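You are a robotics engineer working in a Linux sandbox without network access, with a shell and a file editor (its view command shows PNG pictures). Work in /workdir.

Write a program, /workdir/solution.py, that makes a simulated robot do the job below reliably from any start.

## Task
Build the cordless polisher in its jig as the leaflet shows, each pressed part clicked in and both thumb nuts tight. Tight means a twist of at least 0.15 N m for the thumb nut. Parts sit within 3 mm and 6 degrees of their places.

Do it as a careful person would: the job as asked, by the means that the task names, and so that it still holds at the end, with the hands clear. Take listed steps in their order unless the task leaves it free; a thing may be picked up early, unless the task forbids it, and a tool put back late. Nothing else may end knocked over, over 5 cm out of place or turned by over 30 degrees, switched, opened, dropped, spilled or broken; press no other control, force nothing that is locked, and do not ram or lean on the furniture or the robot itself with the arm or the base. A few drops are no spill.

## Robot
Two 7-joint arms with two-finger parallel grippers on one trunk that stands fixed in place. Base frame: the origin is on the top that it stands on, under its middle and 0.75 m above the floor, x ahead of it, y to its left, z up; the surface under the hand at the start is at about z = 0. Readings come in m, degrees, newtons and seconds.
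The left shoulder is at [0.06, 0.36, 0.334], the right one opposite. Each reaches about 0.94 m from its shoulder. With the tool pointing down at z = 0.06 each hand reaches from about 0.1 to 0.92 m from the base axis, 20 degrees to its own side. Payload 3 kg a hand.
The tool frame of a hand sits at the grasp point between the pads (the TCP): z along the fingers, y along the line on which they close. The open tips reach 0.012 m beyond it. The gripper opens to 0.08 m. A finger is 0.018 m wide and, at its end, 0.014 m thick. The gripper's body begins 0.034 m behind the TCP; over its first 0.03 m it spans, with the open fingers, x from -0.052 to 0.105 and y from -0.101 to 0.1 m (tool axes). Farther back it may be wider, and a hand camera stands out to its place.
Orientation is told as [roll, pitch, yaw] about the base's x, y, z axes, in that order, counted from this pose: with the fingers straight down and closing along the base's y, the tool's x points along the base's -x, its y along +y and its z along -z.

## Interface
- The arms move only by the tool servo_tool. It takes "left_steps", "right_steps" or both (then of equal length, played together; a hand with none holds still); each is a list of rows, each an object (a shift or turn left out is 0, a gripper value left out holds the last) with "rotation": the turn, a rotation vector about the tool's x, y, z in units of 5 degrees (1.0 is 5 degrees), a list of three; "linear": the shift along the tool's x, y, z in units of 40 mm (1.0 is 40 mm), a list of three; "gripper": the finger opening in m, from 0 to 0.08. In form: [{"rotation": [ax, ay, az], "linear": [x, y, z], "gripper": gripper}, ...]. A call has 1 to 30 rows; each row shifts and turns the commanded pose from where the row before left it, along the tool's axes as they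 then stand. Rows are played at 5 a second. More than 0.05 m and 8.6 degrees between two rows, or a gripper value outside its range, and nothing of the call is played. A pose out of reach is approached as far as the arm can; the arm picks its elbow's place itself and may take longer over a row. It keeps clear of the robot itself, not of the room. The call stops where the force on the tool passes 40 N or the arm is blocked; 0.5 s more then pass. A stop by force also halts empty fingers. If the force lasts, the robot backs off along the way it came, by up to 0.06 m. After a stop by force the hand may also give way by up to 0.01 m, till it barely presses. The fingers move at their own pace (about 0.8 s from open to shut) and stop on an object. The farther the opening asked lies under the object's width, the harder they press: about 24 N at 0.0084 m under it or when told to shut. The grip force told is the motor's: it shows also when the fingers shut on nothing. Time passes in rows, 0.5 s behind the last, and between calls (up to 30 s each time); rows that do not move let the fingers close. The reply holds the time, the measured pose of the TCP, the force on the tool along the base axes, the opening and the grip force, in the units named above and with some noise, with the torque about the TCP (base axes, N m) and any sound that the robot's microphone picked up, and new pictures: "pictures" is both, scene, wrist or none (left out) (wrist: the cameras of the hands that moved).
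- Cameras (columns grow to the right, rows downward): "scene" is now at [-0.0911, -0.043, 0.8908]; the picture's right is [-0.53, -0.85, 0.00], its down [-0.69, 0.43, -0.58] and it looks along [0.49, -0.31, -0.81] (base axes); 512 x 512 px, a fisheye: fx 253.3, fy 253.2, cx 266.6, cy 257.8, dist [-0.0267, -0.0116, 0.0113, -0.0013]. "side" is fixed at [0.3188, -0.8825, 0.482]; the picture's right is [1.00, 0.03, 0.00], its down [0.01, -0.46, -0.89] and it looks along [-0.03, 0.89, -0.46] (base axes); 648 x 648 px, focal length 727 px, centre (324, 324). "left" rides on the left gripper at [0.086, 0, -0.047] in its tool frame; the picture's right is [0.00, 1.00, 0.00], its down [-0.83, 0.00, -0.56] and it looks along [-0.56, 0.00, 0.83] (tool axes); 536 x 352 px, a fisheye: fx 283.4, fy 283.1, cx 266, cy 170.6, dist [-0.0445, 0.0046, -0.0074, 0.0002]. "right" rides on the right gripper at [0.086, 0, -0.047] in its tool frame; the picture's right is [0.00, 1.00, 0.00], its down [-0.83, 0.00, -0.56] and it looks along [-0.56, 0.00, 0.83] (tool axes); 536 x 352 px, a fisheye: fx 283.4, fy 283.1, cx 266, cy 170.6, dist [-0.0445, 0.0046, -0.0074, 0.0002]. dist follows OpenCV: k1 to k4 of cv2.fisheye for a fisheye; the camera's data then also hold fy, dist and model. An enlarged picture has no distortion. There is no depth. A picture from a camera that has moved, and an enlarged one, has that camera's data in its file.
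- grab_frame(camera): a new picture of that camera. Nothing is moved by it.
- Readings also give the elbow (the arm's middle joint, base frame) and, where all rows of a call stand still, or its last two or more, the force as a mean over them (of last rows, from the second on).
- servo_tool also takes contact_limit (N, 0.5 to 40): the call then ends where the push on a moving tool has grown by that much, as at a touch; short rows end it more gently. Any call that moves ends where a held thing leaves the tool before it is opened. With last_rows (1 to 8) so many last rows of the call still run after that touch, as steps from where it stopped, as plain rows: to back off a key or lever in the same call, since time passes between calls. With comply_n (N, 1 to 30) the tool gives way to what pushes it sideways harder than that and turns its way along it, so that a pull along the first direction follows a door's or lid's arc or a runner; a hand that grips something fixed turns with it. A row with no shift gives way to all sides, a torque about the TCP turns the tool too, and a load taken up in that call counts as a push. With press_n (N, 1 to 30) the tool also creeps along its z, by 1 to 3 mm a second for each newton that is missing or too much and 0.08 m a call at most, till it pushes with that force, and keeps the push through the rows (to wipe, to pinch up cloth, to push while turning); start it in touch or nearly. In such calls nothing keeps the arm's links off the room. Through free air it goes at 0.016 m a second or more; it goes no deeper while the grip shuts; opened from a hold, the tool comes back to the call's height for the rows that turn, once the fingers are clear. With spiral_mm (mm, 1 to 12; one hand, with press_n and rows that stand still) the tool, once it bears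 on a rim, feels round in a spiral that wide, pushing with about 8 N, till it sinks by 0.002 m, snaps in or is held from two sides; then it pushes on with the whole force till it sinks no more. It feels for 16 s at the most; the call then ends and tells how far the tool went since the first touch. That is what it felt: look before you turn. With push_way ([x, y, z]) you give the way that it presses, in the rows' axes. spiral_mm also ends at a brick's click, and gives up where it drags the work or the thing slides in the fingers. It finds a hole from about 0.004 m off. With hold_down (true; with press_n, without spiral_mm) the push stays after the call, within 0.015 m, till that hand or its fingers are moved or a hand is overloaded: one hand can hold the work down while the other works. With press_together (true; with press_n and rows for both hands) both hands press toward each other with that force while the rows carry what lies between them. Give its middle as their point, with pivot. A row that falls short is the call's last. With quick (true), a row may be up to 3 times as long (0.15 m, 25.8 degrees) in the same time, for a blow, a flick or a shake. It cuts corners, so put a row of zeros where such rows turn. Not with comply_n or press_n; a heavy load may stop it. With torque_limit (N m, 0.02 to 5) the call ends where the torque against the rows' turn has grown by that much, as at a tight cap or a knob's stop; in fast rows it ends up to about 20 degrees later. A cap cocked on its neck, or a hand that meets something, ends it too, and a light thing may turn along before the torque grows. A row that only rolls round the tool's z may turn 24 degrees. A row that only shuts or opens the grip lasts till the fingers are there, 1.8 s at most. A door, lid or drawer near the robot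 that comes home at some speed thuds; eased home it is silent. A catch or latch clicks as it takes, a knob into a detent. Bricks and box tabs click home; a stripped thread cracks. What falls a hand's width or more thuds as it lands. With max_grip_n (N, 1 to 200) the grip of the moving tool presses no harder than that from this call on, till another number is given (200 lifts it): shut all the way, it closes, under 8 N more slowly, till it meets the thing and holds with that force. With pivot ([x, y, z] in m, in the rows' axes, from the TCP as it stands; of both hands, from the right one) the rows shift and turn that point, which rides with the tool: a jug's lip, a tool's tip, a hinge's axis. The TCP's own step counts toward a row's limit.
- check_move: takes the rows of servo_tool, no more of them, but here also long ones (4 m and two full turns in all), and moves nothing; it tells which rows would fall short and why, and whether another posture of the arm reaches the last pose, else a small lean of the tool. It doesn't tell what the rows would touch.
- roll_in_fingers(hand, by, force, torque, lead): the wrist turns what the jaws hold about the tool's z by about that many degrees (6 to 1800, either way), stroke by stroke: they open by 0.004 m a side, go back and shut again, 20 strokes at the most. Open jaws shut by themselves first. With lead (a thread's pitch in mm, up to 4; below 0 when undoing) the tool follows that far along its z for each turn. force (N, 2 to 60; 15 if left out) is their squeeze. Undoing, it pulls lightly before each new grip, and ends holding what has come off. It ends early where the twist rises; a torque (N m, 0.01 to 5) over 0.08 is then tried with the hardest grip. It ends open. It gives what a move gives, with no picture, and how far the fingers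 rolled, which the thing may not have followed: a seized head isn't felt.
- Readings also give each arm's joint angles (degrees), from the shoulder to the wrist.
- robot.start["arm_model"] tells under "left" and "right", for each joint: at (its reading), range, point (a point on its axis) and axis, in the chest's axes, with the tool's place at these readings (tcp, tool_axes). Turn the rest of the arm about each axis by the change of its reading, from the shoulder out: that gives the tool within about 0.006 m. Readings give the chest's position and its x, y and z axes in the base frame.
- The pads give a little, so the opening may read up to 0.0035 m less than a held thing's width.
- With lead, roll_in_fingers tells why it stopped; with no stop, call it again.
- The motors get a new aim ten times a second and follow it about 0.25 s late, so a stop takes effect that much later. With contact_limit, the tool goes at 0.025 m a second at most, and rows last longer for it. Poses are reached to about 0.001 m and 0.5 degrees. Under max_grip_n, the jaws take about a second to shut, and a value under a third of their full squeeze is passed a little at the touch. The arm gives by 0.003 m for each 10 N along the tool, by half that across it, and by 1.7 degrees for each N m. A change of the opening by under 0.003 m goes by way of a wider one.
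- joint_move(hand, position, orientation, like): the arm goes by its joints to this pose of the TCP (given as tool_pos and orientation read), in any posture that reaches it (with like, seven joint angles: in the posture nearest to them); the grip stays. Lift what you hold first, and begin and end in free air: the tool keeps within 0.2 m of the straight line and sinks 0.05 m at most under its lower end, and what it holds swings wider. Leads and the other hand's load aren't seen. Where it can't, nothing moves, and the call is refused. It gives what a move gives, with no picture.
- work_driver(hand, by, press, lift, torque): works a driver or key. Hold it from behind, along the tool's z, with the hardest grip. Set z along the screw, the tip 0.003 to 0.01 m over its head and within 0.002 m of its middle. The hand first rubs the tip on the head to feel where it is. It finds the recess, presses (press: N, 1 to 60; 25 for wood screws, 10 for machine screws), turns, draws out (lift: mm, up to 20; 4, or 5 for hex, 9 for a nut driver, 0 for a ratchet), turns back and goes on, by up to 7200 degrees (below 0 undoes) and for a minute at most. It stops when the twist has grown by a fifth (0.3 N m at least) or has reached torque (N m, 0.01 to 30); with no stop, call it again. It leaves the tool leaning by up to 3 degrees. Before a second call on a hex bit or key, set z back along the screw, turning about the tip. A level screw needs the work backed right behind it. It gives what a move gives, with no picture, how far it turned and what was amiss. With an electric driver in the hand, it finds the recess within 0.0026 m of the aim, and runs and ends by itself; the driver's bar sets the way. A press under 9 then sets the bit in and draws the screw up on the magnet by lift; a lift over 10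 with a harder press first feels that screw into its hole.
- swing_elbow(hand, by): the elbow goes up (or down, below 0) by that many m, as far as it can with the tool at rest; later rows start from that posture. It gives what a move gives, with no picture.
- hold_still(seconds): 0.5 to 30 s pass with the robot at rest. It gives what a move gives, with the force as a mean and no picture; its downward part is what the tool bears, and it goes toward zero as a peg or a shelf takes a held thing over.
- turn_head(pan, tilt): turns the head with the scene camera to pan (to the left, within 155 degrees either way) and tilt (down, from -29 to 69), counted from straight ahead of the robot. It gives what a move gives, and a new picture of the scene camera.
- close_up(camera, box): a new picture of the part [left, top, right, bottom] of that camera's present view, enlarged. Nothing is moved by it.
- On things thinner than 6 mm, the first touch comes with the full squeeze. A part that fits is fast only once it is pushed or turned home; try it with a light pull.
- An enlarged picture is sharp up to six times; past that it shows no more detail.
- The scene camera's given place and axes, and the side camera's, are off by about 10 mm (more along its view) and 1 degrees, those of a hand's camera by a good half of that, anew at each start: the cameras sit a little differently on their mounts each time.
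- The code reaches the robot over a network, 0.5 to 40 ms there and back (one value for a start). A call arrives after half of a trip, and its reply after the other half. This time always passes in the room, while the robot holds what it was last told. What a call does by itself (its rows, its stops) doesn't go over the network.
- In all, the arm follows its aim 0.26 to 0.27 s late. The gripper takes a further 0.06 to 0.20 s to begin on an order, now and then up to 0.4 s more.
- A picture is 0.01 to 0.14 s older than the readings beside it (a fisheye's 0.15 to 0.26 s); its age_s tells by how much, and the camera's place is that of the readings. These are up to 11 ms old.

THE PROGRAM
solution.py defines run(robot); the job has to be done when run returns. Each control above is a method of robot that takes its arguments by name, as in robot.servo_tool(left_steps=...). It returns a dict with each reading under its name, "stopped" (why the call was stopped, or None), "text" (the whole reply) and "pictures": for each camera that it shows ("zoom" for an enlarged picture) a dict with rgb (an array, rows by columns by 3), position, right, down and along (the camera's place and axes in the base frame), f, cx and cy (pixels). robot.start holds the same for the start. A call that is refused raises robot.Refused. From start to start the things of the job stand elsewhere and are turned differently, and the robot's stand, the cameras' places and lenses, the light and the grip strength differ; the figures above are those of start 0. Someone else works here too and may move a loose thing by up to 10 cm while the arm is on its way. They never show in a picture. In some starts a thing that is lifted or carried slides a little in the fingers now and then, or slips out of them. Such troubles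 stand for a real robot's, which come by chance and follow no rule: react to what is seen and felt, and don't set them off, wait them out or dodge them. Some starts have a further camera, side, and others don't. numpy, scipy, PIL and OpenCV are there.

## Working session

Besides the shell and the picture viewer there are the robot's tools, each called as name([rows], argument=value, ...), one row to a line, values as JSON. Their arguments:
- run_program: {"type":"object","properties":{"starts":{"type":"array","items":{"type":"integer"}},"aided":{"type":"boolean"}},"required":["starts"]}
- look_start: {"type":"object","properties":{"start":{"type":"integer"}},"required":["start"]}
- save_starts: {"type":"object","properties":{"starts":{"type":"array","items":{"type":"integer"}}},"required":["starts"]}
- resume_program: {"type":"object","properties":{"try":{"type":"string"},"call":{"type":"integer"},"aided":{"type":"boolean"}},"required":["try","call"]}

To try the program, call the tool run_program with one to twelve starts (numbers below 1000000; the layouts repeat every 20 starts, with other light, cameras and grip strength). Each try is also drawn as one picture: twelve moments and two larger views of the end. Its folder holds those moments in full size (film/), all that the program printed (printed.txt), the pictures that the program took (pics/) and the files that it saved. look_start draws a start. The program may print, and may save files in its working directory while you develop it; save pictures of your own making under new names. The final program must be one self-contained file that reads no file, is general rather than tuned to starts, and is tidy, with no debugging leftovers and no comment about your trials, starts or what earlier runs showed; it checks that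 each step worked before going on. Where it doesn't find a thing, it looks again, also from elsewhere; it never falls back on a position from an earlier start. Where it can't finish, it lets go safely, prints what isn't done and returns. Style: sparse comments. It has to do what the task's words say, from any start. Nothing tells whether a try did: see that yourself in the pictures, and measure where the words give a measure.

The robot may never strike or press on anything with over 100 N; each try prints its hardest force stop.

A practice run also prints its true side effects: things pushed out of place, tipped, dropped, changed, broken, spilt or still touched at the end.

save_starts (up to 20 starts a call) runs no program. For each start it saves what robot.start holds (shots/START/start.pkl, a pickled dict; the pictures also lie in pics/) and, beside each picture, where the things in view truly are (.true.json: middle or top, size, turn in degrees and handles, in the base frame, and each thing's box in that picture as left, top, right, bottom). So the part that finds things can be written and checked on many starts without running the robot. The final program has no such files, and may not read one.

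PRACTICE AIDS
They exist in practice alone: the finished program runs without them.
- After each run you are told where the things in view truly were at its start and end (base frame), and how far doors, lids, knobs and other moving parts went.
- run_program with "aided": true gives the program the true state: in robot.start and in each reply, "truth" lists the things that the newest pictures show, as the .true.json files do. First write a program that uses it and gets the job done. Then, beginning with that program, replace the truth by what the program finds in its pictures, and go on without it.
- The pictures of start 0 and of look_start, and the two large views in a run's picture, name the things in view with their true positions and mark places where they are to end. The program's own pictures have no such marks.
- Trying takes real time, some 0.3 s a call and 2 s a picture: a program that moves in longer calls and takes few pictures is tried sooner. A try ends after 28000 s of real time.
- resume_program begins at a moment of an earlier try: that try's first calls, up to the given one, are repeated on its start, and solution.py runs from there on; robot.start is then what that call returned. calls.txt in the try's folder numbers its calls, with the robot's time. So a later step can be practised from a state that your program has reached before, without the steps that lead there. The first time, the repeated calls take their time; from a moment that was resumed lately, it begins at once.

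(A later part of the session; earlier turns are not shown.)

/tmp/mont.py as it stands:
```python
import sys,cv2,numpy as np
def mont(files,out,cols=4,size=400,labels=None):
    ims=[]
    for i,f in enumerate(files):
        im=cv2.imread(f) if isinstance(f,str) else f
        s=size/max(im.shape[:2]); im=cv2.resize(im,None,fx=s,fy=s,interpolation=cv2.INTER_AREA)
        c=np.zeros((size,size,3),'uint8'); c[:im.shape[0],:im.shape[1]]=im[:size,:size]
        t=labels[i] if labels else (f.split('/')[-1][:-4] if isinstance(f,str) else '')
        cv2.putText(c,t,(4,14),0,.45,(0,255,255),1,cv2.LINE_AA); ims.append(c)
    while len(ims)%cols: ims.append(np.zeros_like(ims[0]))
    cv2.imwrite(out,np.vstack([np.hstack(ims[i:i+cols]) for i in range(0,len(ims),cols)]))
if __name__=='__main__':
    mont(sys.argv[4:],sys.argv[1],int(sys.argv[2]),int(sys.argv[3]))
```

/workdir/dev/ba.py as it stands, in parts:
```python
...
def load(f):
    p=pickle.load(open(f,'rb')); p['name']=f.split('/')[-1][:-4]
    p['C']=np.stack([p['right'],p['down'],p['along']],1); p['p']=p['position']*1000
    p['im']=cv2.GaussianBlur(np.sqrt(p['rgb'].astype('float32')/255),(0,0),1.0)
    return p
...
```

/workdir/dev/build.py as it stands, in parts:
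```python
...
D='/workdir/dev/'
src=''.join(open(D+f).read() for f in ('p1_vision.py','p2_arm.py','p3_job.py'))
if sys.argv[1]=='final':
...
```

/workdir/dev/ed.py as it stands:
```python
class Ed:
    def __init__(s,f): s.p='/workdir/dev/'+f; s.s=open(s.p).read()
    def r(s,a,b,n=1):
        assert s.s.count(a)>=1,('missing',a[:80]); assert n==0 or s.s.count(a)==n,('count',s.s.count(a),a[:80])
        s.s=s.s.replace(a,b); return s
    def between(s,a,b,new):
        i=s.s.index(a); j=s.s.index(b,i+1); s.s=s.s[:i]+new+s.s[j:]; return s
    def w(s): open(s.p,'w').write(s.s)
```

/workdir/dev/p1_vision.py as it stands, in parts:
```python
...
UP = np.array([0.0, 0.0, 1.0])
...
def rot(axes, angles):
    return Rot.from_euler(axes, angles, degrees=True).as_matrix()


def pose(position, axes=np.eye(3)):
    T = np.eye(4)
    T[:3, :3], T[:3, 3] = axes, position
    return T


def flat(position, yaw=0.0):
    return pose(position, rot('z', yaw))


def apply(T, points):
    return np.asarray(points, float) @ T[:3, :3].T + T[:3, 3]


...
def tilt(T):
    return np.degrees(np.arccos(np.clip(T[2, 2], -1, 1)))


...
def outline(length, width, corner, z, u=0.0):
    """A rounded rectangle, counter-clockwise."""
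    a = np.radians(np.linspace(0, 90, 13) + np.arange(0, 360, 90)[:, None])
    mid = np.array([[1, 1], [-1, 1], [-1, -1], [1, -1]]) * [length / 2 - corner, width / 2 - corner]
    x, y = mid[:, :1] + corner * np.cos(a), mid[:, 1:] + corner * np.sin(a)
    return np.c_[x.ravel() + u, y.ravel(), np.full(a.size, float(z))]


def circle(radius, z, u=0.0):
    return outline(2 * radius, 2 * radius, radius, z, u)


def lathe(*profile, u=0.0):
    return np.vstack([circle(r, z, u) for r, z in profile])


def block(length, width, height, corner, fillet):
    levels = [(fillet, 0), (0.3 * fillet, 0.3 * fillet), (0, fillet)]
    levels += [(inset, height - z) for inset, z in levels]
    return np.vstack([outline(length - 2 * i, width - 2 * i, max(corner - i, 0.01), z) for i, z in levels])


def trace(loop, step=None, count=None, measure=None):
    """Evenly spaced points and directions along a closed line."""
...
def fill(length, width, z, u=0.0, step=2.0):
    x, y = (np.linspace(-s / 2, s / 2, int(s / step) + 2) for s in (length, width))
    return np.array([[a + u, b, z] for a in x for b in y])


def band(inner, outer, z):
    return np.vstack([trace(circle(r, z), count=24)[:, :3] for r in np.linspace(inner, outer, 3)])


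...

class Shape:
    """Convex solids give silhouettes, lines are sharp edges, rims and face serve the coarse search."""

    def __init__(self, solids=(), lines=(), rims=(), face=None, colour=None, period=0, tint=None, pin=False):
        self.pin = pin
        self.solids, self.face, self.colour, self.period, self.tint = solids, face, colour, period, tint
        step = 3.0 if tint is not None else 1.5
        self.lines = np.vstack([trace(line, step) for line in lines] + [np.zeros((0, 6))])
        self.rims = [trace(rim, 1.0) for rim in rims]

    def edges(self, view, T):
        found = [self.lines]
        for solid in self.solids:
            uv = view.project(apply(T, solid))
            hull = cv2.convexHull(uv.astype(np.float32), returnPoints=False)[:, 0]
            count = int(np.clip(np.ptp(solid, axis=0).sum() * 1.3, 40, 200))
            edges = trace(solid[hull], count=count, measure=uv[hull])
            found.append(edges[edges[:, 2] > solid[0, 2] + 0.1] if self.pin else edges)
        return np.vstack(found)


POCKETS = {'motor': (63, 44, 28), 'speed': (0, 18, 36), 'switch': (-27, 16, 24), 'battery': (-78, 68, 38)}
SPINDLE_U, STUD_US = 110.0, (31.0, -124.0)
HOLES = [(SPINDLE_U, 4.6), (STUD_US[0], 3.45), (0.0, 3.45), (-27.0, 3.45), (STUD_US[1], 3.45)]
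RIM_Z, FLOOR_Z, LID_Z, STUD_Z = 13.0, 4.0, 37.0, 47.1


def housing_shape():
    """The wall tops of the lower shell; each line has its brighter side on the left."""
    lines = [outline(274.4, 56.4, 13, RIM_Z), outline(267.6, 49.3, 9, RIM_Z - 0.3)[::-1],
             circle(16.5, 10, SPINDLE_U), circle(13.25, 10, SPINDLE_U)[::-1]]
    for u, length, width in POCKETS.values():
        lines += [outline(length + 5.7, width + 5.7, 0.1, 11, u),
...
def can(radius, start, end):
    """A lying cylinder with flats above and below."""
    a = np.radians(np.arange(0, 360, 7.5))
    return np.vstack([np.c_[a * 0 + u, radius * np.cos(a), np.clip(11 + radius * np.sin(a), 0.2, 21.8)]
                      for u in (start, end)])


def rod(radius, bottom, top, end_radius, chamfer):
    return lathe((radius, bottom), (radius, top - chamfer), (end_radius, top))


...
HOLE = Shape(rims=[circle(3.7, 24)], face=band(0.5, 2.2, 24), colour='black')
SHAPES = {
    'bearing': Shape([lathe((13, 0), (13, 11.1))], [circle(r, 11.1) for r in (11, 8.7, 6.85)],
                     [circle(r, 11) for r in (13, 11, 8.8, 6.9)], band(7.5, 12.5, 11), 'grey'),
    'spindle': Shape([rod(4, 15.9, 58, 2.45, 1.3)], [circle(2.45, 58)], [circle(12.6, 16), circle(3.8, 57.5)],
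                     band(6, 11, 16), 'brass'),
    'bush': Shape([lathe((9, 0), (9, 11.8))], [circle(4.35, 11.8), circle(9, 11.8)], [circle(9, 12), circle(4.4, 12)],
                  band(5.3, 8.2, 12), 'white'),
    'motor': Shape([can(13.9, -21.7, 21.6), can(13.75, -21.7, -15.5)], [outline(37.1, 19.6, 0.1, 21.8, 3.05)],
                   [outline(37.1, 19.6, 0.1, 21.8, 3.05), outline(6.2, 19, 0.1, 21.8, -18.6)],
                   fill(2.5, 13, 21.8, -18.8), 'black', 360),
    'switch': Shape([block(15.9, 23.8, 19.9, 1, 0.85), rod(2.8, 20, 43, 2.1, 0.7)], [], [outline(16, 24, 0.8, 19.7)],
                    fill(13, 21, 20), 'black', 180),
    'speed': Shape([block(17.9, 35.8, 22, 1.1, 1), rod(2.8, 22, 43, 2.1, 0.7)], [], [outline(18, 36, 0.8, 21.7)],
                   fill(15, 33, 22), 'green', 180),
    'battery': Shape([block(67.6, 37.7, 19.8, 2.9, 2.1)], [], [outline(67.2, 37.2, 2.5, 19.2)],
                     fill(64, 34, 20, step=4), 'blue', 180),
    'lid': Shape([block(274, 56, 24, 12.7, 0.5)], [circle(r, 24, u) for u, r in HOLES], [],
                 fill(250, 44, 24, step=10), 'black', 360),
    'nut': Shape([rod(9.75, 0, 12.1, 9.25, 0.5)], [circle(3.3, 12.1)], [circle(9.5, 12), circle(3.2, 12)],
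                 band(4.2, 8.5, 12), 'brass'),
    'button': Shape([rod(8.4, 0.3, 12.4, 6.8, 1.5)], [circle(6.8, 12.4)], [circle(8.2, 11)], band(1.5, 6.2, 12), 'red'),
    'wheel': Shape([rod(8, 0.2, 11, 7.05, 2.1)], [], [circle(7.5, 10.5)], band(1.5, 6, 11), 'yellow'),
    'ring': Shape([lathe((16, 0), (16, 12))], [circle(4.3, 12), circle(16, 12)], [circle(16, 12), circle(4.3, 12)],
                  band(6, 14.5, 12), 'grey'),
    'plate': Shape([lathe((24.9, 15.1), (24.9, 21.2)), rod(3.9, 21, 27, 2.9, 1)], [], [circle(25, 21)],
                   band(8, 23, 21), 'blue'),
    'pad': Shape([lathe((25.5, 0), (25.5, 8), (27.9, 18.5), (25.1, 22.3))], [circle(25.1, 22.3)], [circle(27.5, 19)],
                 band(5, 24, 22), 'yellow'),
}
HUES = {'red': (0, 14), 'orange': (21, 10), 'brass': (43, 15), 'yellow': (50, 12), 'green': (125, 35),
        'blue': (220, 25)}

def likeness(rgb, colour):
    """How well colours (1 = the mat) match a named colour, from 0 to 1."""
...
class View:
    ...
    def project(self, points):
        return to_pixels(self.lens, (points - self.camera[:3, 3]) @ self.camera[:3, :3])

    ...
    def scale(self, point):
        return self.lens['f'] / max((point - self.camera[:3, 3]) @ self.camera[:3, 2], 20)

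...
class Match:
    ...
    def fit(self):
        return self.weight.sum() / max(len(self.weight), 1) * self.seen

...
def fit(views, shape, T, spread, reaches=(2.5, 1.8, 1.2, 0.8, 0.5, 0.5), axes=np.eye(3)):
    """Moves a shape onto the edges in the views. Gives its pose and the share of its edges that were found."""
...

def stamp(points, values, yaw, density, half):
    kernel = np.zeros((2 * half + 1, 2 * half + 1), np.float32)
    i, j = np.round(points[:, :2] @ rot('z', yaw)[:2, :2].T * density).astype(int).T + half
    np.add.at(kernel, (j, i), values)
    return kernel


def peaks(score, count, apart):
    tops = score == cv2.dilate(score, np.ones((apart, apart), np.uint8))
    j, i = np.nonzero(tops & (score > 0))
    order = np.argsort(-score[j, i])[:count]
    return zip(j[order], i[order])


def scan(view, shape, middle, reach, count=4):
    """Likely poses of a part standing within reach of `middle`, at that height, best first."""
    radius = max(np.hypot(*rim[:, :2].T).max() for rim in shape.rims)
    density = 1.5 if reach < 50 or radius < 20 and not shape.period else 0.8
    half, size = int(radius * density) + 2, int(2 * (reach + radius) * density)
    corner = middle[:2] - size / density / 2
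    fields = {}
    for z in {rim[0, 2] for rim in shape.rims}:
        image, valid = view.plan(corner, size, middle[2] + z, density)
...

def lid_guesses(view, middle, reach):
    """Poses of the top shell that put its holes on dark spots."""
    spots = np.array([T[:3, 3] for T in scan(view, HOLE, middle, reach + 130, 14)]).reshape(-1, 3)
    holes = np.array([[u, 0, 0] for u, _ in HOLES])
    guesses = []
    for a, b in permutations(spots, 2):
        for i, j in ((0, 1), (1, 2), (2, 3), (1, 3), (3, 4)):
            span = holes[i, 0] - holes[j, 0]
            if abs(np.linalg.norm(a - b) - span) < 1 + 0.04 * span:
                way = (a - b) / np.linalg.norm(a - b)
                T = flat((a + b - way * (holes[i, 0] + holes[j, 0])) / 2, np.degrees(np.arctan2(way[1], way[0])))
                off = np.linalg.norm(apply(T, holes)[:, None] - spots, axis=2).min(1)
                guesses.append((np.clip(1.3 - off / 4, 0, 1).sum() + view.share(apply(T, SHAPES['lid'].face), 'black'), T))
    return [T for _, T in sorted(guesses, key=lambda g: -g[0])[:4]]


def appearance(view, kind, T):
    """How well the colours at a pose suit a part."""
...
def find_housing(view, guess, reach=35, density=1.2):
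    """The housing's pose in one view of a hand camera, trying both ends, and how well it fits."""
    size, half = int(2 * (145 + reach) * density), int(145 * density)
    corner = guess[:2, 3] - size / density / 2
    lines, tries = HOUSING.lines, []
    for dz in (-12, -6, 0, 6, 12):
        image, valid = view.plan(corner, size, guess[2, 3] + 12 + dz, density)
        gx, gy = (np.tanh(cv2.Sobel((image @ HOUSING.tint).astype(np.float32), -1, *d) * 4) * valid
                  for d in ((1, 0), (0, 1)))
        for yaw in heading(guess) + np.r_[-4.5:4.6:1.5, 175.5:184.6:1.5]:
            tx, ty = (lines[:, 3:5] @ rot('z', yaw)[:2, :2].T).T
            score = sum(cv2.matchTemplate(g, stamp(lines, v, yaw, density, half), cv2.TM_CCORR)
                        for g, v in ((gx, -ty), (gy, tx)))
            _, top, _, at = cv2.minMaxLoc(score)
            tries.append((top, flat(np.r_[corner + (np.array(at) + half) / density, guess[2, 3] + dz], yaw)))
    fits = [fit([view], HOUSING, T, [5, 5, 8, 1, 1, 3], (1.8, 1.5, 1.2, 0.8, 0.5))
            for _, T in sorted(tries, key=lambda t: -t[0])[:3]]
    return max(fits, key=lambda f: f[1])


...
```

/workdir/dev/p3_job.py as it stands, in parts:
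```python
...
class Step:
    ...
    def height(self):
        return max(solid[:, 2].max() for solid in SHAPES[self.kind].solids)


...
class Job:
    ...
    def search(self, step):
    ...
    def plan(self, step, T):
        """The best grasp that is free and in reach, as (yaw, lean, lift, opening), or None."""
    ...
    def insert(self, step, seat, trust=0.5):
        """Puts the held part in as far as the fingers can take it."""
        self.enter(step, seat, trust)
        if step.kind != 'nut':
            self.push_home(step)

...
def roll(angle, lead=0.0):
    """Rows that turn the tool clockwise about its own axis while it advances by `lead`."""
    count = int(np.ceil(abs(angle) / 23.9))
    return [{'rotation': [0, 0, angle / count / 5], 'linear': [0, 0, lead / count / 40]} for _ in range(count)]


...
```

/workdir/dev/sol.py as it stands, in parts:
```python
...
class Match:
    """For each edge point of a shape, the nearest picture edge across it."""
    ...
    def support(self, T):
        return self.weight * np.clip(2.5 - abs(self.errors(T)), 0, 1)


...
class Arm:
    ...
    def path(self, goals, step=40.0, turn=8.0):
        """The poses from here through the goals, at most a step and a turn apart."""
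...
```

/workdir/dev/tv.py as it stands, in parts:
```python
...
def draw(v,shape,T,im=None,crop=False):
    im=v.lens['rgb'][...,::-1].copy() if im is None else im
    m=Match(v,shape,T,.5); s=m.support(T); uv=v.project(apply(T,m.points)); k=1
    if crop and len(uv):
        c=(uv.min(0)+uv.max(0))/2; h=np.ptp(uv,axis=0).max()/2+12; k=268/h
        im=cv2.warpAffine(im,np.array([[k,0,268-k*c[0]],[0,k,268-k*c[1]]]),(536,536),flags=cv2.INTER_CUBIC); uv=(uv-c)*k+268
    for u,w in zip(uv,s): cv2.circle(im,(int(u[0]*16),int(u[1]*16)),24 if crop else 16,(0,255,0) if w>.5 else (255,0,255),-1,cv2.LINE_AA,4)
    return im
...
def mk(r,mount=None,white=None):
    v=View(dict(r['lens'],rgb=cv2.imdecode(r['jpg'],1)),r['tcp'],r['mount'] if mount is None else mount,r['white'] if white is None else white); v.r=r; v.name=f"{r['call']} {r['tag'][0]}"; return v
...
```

View /tmp/m.png

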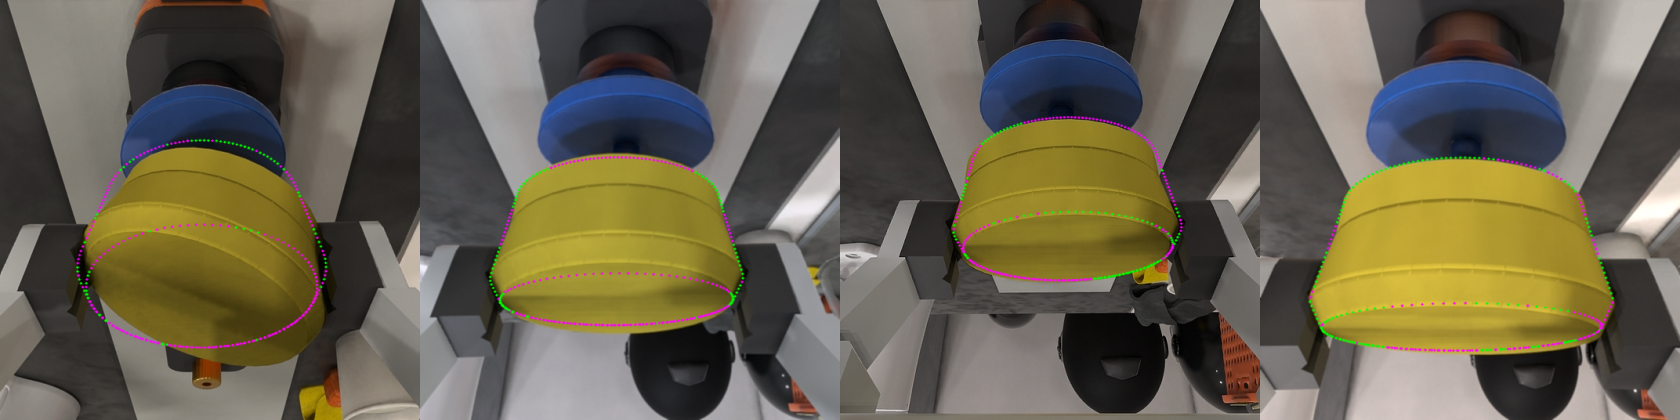

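```bash
cd /workdir/dev; python - <<'E'
from ed import Ed
e=Ed('p1_vision.py')
e.between("class Shape:","POCKETS = {",'''class Shape:
    """Convex solids give silhouettes, lines are sharp edges, rims and face serve the coarse search."""

    def __init__(self, solids=(), lines=(), rims=(), face=None, colour=None, period=0, reversible=False, tint=None,
                 pin=False):
        self.solids, self.face, self.colour, self.period, self.tint = solids, face, colour, period, tint
        self.reversible, self.pin = reversible, pin
        self.height = max((solid[:, 2].max() for solid in solids), default=0)
        if reversible:
            lines = [*lines, *(line * [1, 1, 0] for line in lines)]
        step = 3.0 if tint is not None else 1.5
        self.lines = np.vstack([trace(line, step) for line in lines] + [np.zeros((0, 6))])
        self.rims = [trace(rim, 1.0) for rim in rims]

    def edges(self, view, T):
        """Points and directions of the edges that a camera sees. Lines at height 0 are on the underside."""
        eye, z = (view.camera - T)[:3, 3] @ T[:3, 2], self.lines[:, 2]
        found, hulls = [self.lines[np.where(z > 0, eye > z, eye < 0)]], []
        for solid in sorted(self.solids, key=lambda solid: abs(np.clip(eye, solid[0, 2], solid[:, 2].max()) - eye)):
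            uv = view.project(apply(T, solid))
            hull = cv2.convexHull(uv.astype(np.float32), returnPoints=False)[:, 0]
            count = int(np.clip(np.ptp(solid, axis=0).sum() * 1.3, 40, 200))
            edges = trace(solid[hull], count=count, measure=uv[hull])
            for corners, level in hulls:
                if abs(level - solid[0, 2]) > 1:
                    edges = edges[~within(corners, view.project(apply(T, edges[:, :3])))]
            hulls.append((uv[hull], solid[0, 2]))
            found.append(edges[edges[:, 2] > solid[0, 2] + 0.1] if self.pin else edges)
        return np.vstack(found)


''')
e.r('''def band(inner''','''def within(corners, points):
    """Which points lie inside a convex polygon."""
    sides, to = np.roll(corners, -1, 0) - corners, points[:, None] - corners
    return (sides[:, 0] * to[..., 1] > sides[:, 1] * to[..., 0]).all(1)


def band(inner''')
e.between("SHAPES = {","HUES = {",'''SHAPES = {
    'bearing': Shape([lathe((13, 0), (13, 11.1))], [circle(r, 11.1) for r in (11, 8.7, 6.85)],
                     [circle(r, 11) for r in (13, 11, 8.8, 6.9)], band(7.5, 12.5, 11), 'grey', reversible=True),
    'spindle': Shape([rod(4, 15.9, 58, 2.45, 1.3)], [circle(2.45, 58)], [circle(12.6, 16), circle(3.8, 57.5)],
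                     band(6, 11, 16), 'brass'),
    'bush': Shape([lathe((9, 0), (9, 11.8))], [circle(4.35, 11.8), circle(9, 11.8)], [circle(9, 12), circle(4.4, 12)],
                  band(5.3, 8.2, 12), 'white', reversible=True),
    'motor': Shape([can(13.9, -21.7, 21.6), can(13.75, -21.7, -15.5)], [outline(37.1, 19.6, 0.1, 21.8, 3.05)],
                   [outline(37.1, 19.6, 0.1, 21.8, 3.05), outline(6.2, 19, 0.1, 21.8, -18.6)],
                   fill(2.5, 13, 21.8, -18.8), 'black', 360, reversible=True),
    'switch': Shape([block(15.9, 23.8, 19.9, 1, 0.85), rod(2.8, 20, 43, 2.1, 0.7)], [], [outline(16, 24, 0.8, 19.7)],
                    fill(13, 21, 20), 'black', 180),
    'speed': Shape([block(17.9, 35.8, 22, 1.1, 1), rod(2.8, 22, 43, 2.1, 0.7)], [], [outline(18, 36, 0.8, 21.7)],
                   fill(15, 33, 22), 'green', 180),
    'battery': Shape([block(67.6, 37.7, 19.8, 2.9, 2.1)], [], [outline(67.2, 37.2, 2.5, 19.2)],
                     fill(64, 34, 20, step=4), 'blue', 180, reversible=True),
    'lid': Shape([block(274, 56, 24, 12.7, 0.5)], [circle(r, 24, u) for u, r in HOLES], [],
                 fill(250, 44, 24, step=10), 'black', 360),
    'nut': Shape([rod(9.75, 0, 12.1, 9.25, 0.5)], [circle(3.3, 12.1)], [circle(9.5, 12), circle(3.2, 12)],
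                 band(4.2, 8.5, 12), 'brass', reversible=True),
    'button': Shape([rod(8.4, 0.3, 12.4, 6.8, 1.5)], [circle(6.8, 12.4), circle(3.2, 0), circle(8.4, 0)],
                    [circle(8.2, 11)], band(1.5, 6.2, 12), 'red'),
    'wheel': Shape([rod(8, 0.2, 11, 7.05, 2.1)], [circle(3.2, 0)], [circle(7.5, 10.5)], band(1.5, 6, 11), 'yellow'),
    'ring': Shape([lathe((16, 0), (16, 12))], [circle(4.3, 12), circle(16, 12)], [circle(16, 12), circle(4.3, 12)],
                  band(6, 14.5, 12), 'grey', reversible=True),
    'plate': Shape([lathe((24.9, 15.1), (24.9, 21.2)), rod(3.9, 21, 27, 2.9, 1), lathe((11, 0), (11, 15))],
                   [circle(4.3, 0)], [circle(25, 21)], band(8, 23, 21), 'blue'),
    'pad': Shape([lathe((25.5, 0), (25.5, 8), (27.9, 18.5), (25.1, 22.3))],
                 [circle(25.1, 22.3), circle(4.3, 0), circle(25.5, 0)], [circle(27.5, 19)], band(5, 24, 22), 'yellow'),
}
''')
e.between("def scan(view","def lid_guesses",'''def edge_field(image, valid=1.0):
    """Each pixel's edge direction, doubled so that either contrast counts the same."""
    gx, gy = (cv2.Sobel(image, -1, *d, scale=0.125) for d in ((1, 0), (0, 1)))
    gain = valid / ((gx * gx + gy * gy).sum(2) + 0.02 ** 2)
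    return (gy * gy - gx * gx).sum(2) * gain, -2 * (gx * gy).sum(2) * gain


def gather(field, offsets, values):
    """For each pixel, the weighted sum of a field at the given offsets from it."""
    kernel = stamp(offsets, values, int(abs(offsets).max()) + 1)
    return cv2.filter2D(field, -1, kernel, borderType=cv2.BORDER_CONSTANT)


def gather_edges(field, offsets, directions):
    twice = 2 * np.arctan2(directions[:, 1], directions[:, 0])
    return (gather(field[0], offsets, np.cos(twice)) + gather(field[1], offsets, np.sin(twice))) / len(offsets)


def scan(view, shape, middle, reach, count=4):
    """Likely poses of a part standing within reach of `middle`, at that height, best first."""
    radius = max(np.hypot(*rim[:, :2].T).max() for rim in shape.rims)
    density = 1.5 if reach < 50 or radius < 20 and not shape.period else 0.8
    size = int(2 * (reach + radius) * density)
    corner = middle[:2] - size / density / 2
    fields = {z: edge_field(*view.plan(corner, size, middle[2] + z, density)) for z in {rim[0, 2] for rim in shape.rims}}
    image, valid = view.plan(corner, size, middle[2] + shape.face[0, 2], density)
    colour = likeness(image ** 2 / view.white, shape.colour) * valid
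    best, best_yaw = np.zeros((size, size), np.float32), np.zeros((size, size))
    for yaw in np.arange(0, shape.period, min(10, 120 / radius / density)) if shape.period else [0.0]:
        turn = rot('z', -yaw)[:2, :2] * density
        score = np.mean([gather_edges(fields[rim[0, 2]], rim[:, :2] @ turn, rim[:, 3:5] @ turn) for rim in shape.rims], 0)
        score *= 0.15 + gather(colour, shape.face[:, :2] @ turn, 1 / len(shape.face))
        best_yaw[score > best] = yaw
        best = np.maximum(best, score)
    return [flat(np.r_[corner + np.array([i, j]) / density, middle[2]], best_yaw[j, i])
            for j, i in peaks(best, count, 9)]


def turnings(shape):
    """All the ways in which a part can lie, some 15 degrees apart."""
    k = np.arange(90 if shape.reversible else 180) + 0.5
    spins = np.arange(0, shape.period, 18) if shape.period else [0]
    return rot('ZYZ', [(137.5 * i, np.degrees(np.arccos(1 - i / 90)), spin) for i in k for spin in spins])


def tumbled_guesses(views, shape, middle, reach):
    """Poses in any orientation at the places where the part's outline and colour show in all the views."""
    centre, turns = shape.height / 2 * UP, turnings(shape)
    side = np.arange(-reach, reach + 1, 1.5)
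    places = middle + np.stack(np.meshgrid(side, side, np.arange(-24, 40, 2.0)), -1).reshape(-1, 3)
    total, choices = 0, []
    for view in views:
        k = min(1.0, 1.2 / view.scale(middle))
        image = cv2.resize(view.image, None, fx=k, fy=k, interpolation=cv2.INTER_AREA)
        field = [cv2.GaussianBlur(f, (0, 0), 0.7) for f in edge_field(image)]
        colour, origin = likeness(image ** 2 / view.white, shape.colour), view.project(middle)
        best, choice = np.zeros(image.shape[:2], np.float32), np.zeros(image.shape[:2], int)
        for n, axes in enumerate(turns):
            T = pose(middle - axes @ centre, axes)
            edges = shape.edges(view, T)
            uv, ahead, face = (k * (view.project(apply(T, points)) - origin)
                               for points in (edges[:, :3], edges[:, :3] + 0.1 * edges[:, 3:], shape.face))
            score = gather_edges(field, uv, ahead - uv) * (0.15 + gather(colour, face, 1 / len(face)))
            choice[score > best] = n
            best = np.maximum(best, score)
        i, j = np.clip(np.round(k * (view.project(places) + 0.5) - 0.5), 0, np.array(best.shape[::-1]) - 1).astype(int).T
        total, choices = total + np.sqrt(best[j, i]), choices + [choice[j, i]]
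    guesses = []
    for _ in range(8):
        n = total.argmax()
        total[np.linalg.norm(places - places[n], axis=1) < 4] = 0
        for view, choice in zip(views, choices):
            eye = view.camera[:3, 3]
            axes = Rot.align_vectors([places[n] - eye], [middle - eye])[0].as_matrix() @ turns[choice[n]]
            guesses.append(pose(places[n] - axes @ centre, axes))
    return guesses


''')
e.between("def stamp(","def peaks",'''def stamp(offsets, values, half):
    kernel = np.zeros((2 * half + 1, 2 * half + 1), np.float32)
    i, j = np.round(offsets).astype(int).T + half
    np.add.at(kernel, (j, i), values)
    return kernel


''')
e.r("""            tx, ty = (lines[:, 3:5] @ rot('z', yaw)[:2, :2].T).T
            score = sum(cv2.matchTemplate(g, stamp(lines, v, yaw, density, half), cv2.TM_CCORR)
""","""            turn = rot('z', -yaw)[:2, :2]
            tx, ty = (lines[:, 3:5] @ turn).T
            score = sum(cv2.matchTemplate(g, stamp(lines[:, :2] @ turn * density, v, half), cv2.TM_CCORR)
""")
e.w()
e=Ed('p3_job.py')
e.r("return max(solid[:, 2].max() for solid in SHAPES[self.kind].solids)","return SHAPES[self.kind].height").w()
E
cat > /tmp/t_new.py <<'E'
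import sys; sys.path.insert(0,'/workdir/dev')
from tv import *
G=pickle.load(open('/workdir/dev/drops.pkl','rb'))
ids=[int(a) for a in sys.argv[2:]] or range(len(G)); nv=int(sys.argv[1]); out={}
for i in ids:
    g=G[i]; k=g['kind']; sh=SHAPES[k]
    if k=='lid' or g['t']['tilt']<31: continue
    V=[mk(r) for r in g['recs'][:nv]]; c=g['c']; t0=time.time()
    rng=np.random.default_rng(i); mid=np.r_[c[:2]+rng.uniform(-28,28,2),26]
    S=tumbled_guesses(V,sh,mid,55); t1=time.time(); F=[]
    for T in S:
        T,s=fit(V,sh,T,[5,5,5,15,15,15]); F.append((s*min(appearance(v,k,T) for v in V),T))
    o=sorted(range(len(F)),key=lambda n:-F[n][0]); out[i]=F[o[0]]
    print(i,k,g['t']['tilt'],[(n//nv,round(F[n][0],2),round(float(np.linalg.norm(apply(F[n][1],[5*(k=='motor'),0,sh.height/2])-c))),round(tilt(F[n][1]))) for n in o[:4]],'%.1f %.1fs'%(t1-t0,time.time()-t1),flush=True)
pickle.dump(out,open('/tmp/out.pkl','wb'))
E
python /tmp/t_new.py 3
```

```text
1 battery 180 [(1, 0.73, 2, 0), (1, 0.59, 1, 7), (1, 0.57, 1, 4), (5, 0.55, 3, 14)] 31.8 3.1s
3 bush 45 [(0, 0.98, 1, 45), (1, 0.98, 1, 45), (1, 0.67, 1, 58), (1, 0.65, 1, 58)] 2.0 2.4s
4 bush 90 [(0, 0.89, 1, 89), (1, 0.79, 1, 92), (6, 0.49, 4, 84), (0, 0.48, 1, 24)] 2.1 2.4s
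5 bush 180 [(2, 0.85, 0, 1), (2, 0.82, 0, 1), (0, 0.82, 0, 0), (2, 0.82, 0, 0)] 2.1 2.4s
6 bush 90 [(4, 0.5, 1, 87), (4, 0.47, 1, 13), (4, 0.44, 1, 17), (5, 0.42, 45, 44)] 2.2 2.2s
7 button 180 [(1, 0.65, 1, 1), (1, 0.65, 1, 1), (0, 0.65, 1, 1), (0, 0.64, 1, 1)] 3.7 2.3s
8 button 90 [(0, 0.94, 1, 90), (0, 0.94, 1, 90), (1, 0.62, 1, 82), (1, 0.59, 2, 93)] 3.6 2.1s
9 button 86 [(0, 0.93, 1, 86), (1, 0.93, 1, 86), (2, 0.53, 1, 77), (1, 0.5, 5, 113)] 3.6 2.2s
10 button 119 [(4, 0.76, 1, 119), (5, 0.6, 2, 42), (4, 0.57, 1, 52), (5, 0.57, 3, 56)] 4.4 2.4s
17 motor 122 [(4, 0.29, 24, 83), (1, 0.23, 29, 75), (5, 0.22, 26, 89), (0, 0.21, 26, 59)] 49.1 3.4s
19 motor 53 [(4, 0.58, 1, 34), (4, 0.58, 1, 28), (4, 0.54, 1, 61), (2, 0.54, 6, 62)] 52.0 3.5s
20 motor 126 [(5, 0.52, 0, 55), (5, 0.52, 0, 55), (5, 0.52, 0, 55), (3, 0.4, 2, 60)] 53.8 3.8s
21 nut 180 [(0, 0.92, 0, 1), (1, 0.92, 0, 1), (2, 0.92, 0, 1), (1, 0.91, 0, 1)] 2.2 2.4s
22 nut 126 [(0, 0.56, 3, 41), (0, 0.51, 2, 44), (5, 0.51, 6, 74), (5, 0.49, 6, 64)] 2.4 2.3s
23 nut 90 [(0, 0.84, 1, 90), (1, 0.84, 1, 90), (2, 0.81, 1, 90), (1, 0.81, 1, 90)] 2.2 2.1s
24 nut 90 [(2, 0.56, 2, 74), (6, 0.56, 4, 67), (2, 0.55, 2, 73), (5, 0.55, 8, 58)] 2.4 2.3s
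25 nut 90 [(2, 0.92, 1, 90), (6, 0.64, 4, 60), (6, 0.61, 4, 60), (6, 0.61, 4, 84)] 2.7 2.0s
26 nut 180 [(2, 0.73, 1, 2), (0, 0.73, 1, 2), (2, 0.73, 1, 2), (0, 0.73, 1, 2)] 2.2 2.2s
27 nut 90 [(1, 0.87, 0, 91), (0, 0.73, 0, 89), (0, 0.7, 0, 89), (1, 0.68, 0, 89)] 2.4 2.1s
28 nut 180 [(0, 0.87, 0, 2), (0, 0.86, 0, 2), (0, 0.79, 1, 5), (4, 0.71, 1, 3)] 2.1 2.3s
29 nut 90 [(0, 0.0, 39, 86), (0, 0.0, 40, 50), (0, 0.0, 40, 64), (1, 0.0, 15, 87)] 2.3 2.4s
30 pad 42 [(6, 0.42, 2, 33), (2, 0.4, 4, 35), (2, 0.4, 4, 35), (0, 0.39, 2, 44)] 6.2 3.3s
31 pad 180 [(2, 0.54, 1, 177), (1, 0.46, 2, 141), (4, 0.43, 5, 168), (1, 0.42, 1, 139)] 5.3 3.1s
33 pad 169 [(0, 0.52, 1, 10), (0, 0.52, 1, 10), (0, 0.52, 1, 10), (3, 0.5, 1, 9)] 5.5 3.3s
34 pad 180 [(3, 0.79, 0, 178), (1, 0.79, 0, 178), (6, 0.78, 0, 178), (0, 0.78, 0, 178)] 4.5 3.1s
41 plate 55 [(0, 0.89, 0, 55), (0, 0.88, 0, 55), (1, 0.88, 0, 55), (1, 0.88, 0, 55)] 6.1 3.8s
42 plate 180 [(0, 0.9, 1, 180), (0, 0.89, 1, 180), (0, 0.64, 0, 177), (7, 0.54, 6, 9)] 6.2 3.6s
43 plate 155 [(3, 0.41, 2, 159), (0, 0.34, 5, 154), (3, 0.34, 3, 151), (1, 0.33, 8, 9)] 7.9 3.3s
44 plate 41 [(0, 0.5, 1, 43), (1, 0.48, 1, 45), (4, 0.45, 4, 47), (4, 0.44, 4, 48)] 6.6 3.6s
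45 plate 150 [(2, 0.9, 0, 150), (0, 0.89, 0, 150), (0, 0.89, 0, 150), (0, 0.89, 0, 150)] 6.0 3.7s
46 plate 45 [(0, 0.95, 0, 46), (1, 0.95, 0, 46), (0, 0.95, 0, 46), (1, 0.95, 0, 46)] 6.8 3.5s
49 ring 180 [(0, 0.9, 0, 0), (0, 0.9, 0, 0), (1, 0.9, 0, 0), (1, 0.89, 0, 0)] 2.5 2.7s
50 ring 180 [(0, 0.84, 1, 0), (1, 0.84, 1, 0), (7, 0.61, 1, 3), (0, 0.49, 2, 22)] 2.3 2.7s
52 ring 180 [(2, 0.89, 0, 0), (2, 0.89, 0, 0), (0, 0.88, 0, 0), (1, 0.88, 0, 0)] 2.3 2.8s
53 ring 90 [(3, 0.49, 58, 70), (2, 0.45, 41, 66), (2, 0.44, 41, 66), (6, 0.43, 37, 68)] 2.8 2.6s
55 speed 72 [(0, 0.48, 9, 95), (6, 0.47, 6, 94), (1, 0.44, 13, 81), (7, 0.44, 10, 120)] 58.4 3.0s
56 speed 90 [(6, 0.83, 1, 90), (4, 0.66, 16, 170), (4, 0.66, 16, 170), (5, 0.6, 15, 174)] 48.9 2.8s
58 spindle 103 [(4, 0.56, 6, 99), (1, 0.55, 5, 97), (4, 0.54, 7, 102), (0, 0.51, 6, 99)] 4.9 1.9s
59 switch 115 [(6, 0.95, 1, 115), (4, 0.95, 1, 115), (0, 0.95, 1, 115), (0, 0.94, 1, 115)] 45.8 2.4s
Still running in the background as job /tmp/bash_jobs.1000/dcfc3a0fa881 (pid 7834).
```

```bash
kill -- -$(cat /tmp/bash_jobs.1000/dcfc3a0fa881/pid); cd /workdir/dev; cat > /tmp/show.py <<'E'
import sys; sys.path.insert(0,'/workdir/dev')
from tv import *
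G=pickle.load(open('/workdir/dev/drops.pkl','rb'))
try: TR=pickle.load(open('/workdir/dev/drops_T.pkl','rb'))
except: TR={}
ims=[]
for i in map(int,sys.argv[1:]):
    g=G[i]; k=g['kind']; sh=SHAPES[k]; V=[mk(r) for r in g['recs'][:3]]; c=g['c']; t=g['t']
    if i not in TR:
        F=[]; th=t['tilt']
        for way in range(0,360,20) if 3<th<177 else [0]:
            for spin in (range(0,sh.period,20) if sh.period else [0]):
                for tt in {th,min(th,180-th)} if sh.reversible else [th]:
                    A=rot('ZYZ',[way,tt,spin]); T=pose(c-A@[5*(k=='motor'),0,sh.height/2],A)
                    F.append((np.mean([Match(v,sh,T,1.2).support(T).mean() for v in V]),T))
        F.sort(key=lambda f:-f[0]); TR[i]=max((fit(V,sh,T,[1,1,1,5,5,5]) for _,T in F[:8]),key=lambda f:f[1])[0]
    T=TR[i]
    print(i,k,t['tilt'],round(tilt(T)),[round(float(Match(v,sh,T,.5).support(T).mean()),2) for v in V],[round(appearance(v,k,T),2) for v in V])
    ims+=[draw(v,sh,T,crop=True) for v in V]
pickle.dump(TR,open('/workdir/dev/drops_T.pkl','wb'))
mont(ims,'/tmp/m.png',9,215)
E
python /tmp/show.py 6 7 22 24 29 30 31 33 43 44 53 58 17 19 20
```

```text
6 bush 90 90 [0.49, 0.53, 0.6] [1.0, 0.99, 1.0]
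7 button 180 179 [0.59, 1.0, 0.93] [1.0, 1.0, 1.0]
22 nut 126 126 [0.85, 0.96, 0.82] [1.0, 1.0, 1.0]
24 nut 90 88 [0.89, 0.85, 0.84] [1.0, 1.0, 1.0]
29 nut 90 88 [0.5, 0.0, 0.0] [0.0, 0.0, 0.0]
30 pad 42 42 [0.88, 0.89, 0.88] [1.0, 1.0, 1.0]
31 pad 180 179 [0.62, 0.83, 0.74] [1.0, 1.0, 1.0]
33 pad 169 170 [0.82, 0.8, 0.82] [1.0, 1.0, 1.0]
43 plate 155 155 [0.9, 0.88, 0.88] [1.0, 1.0, 1.0]
44 plate 41 41 [0.94, 0.94, 0.85] [1.0, 1.0, 1.0]
53 ring 90 90 [0.97, 0.86, 0.92] [1.0, 1.0, 1.0]
58 spindle 103 103 [0.79, 0.88, 0.79] [1.0, 1.0, 1.0]
17 motor 122 57 [0.52, 0.43, 0.56] [0.82, 0.05, 0.1]
19 motor 53 50 [0.68, 0.81, 0.85] [0.84, 0.87, 0.93]
20 motor 126 55 [0.7, 0.76, 0.64] [0.88, 0.72, 0.96]
```

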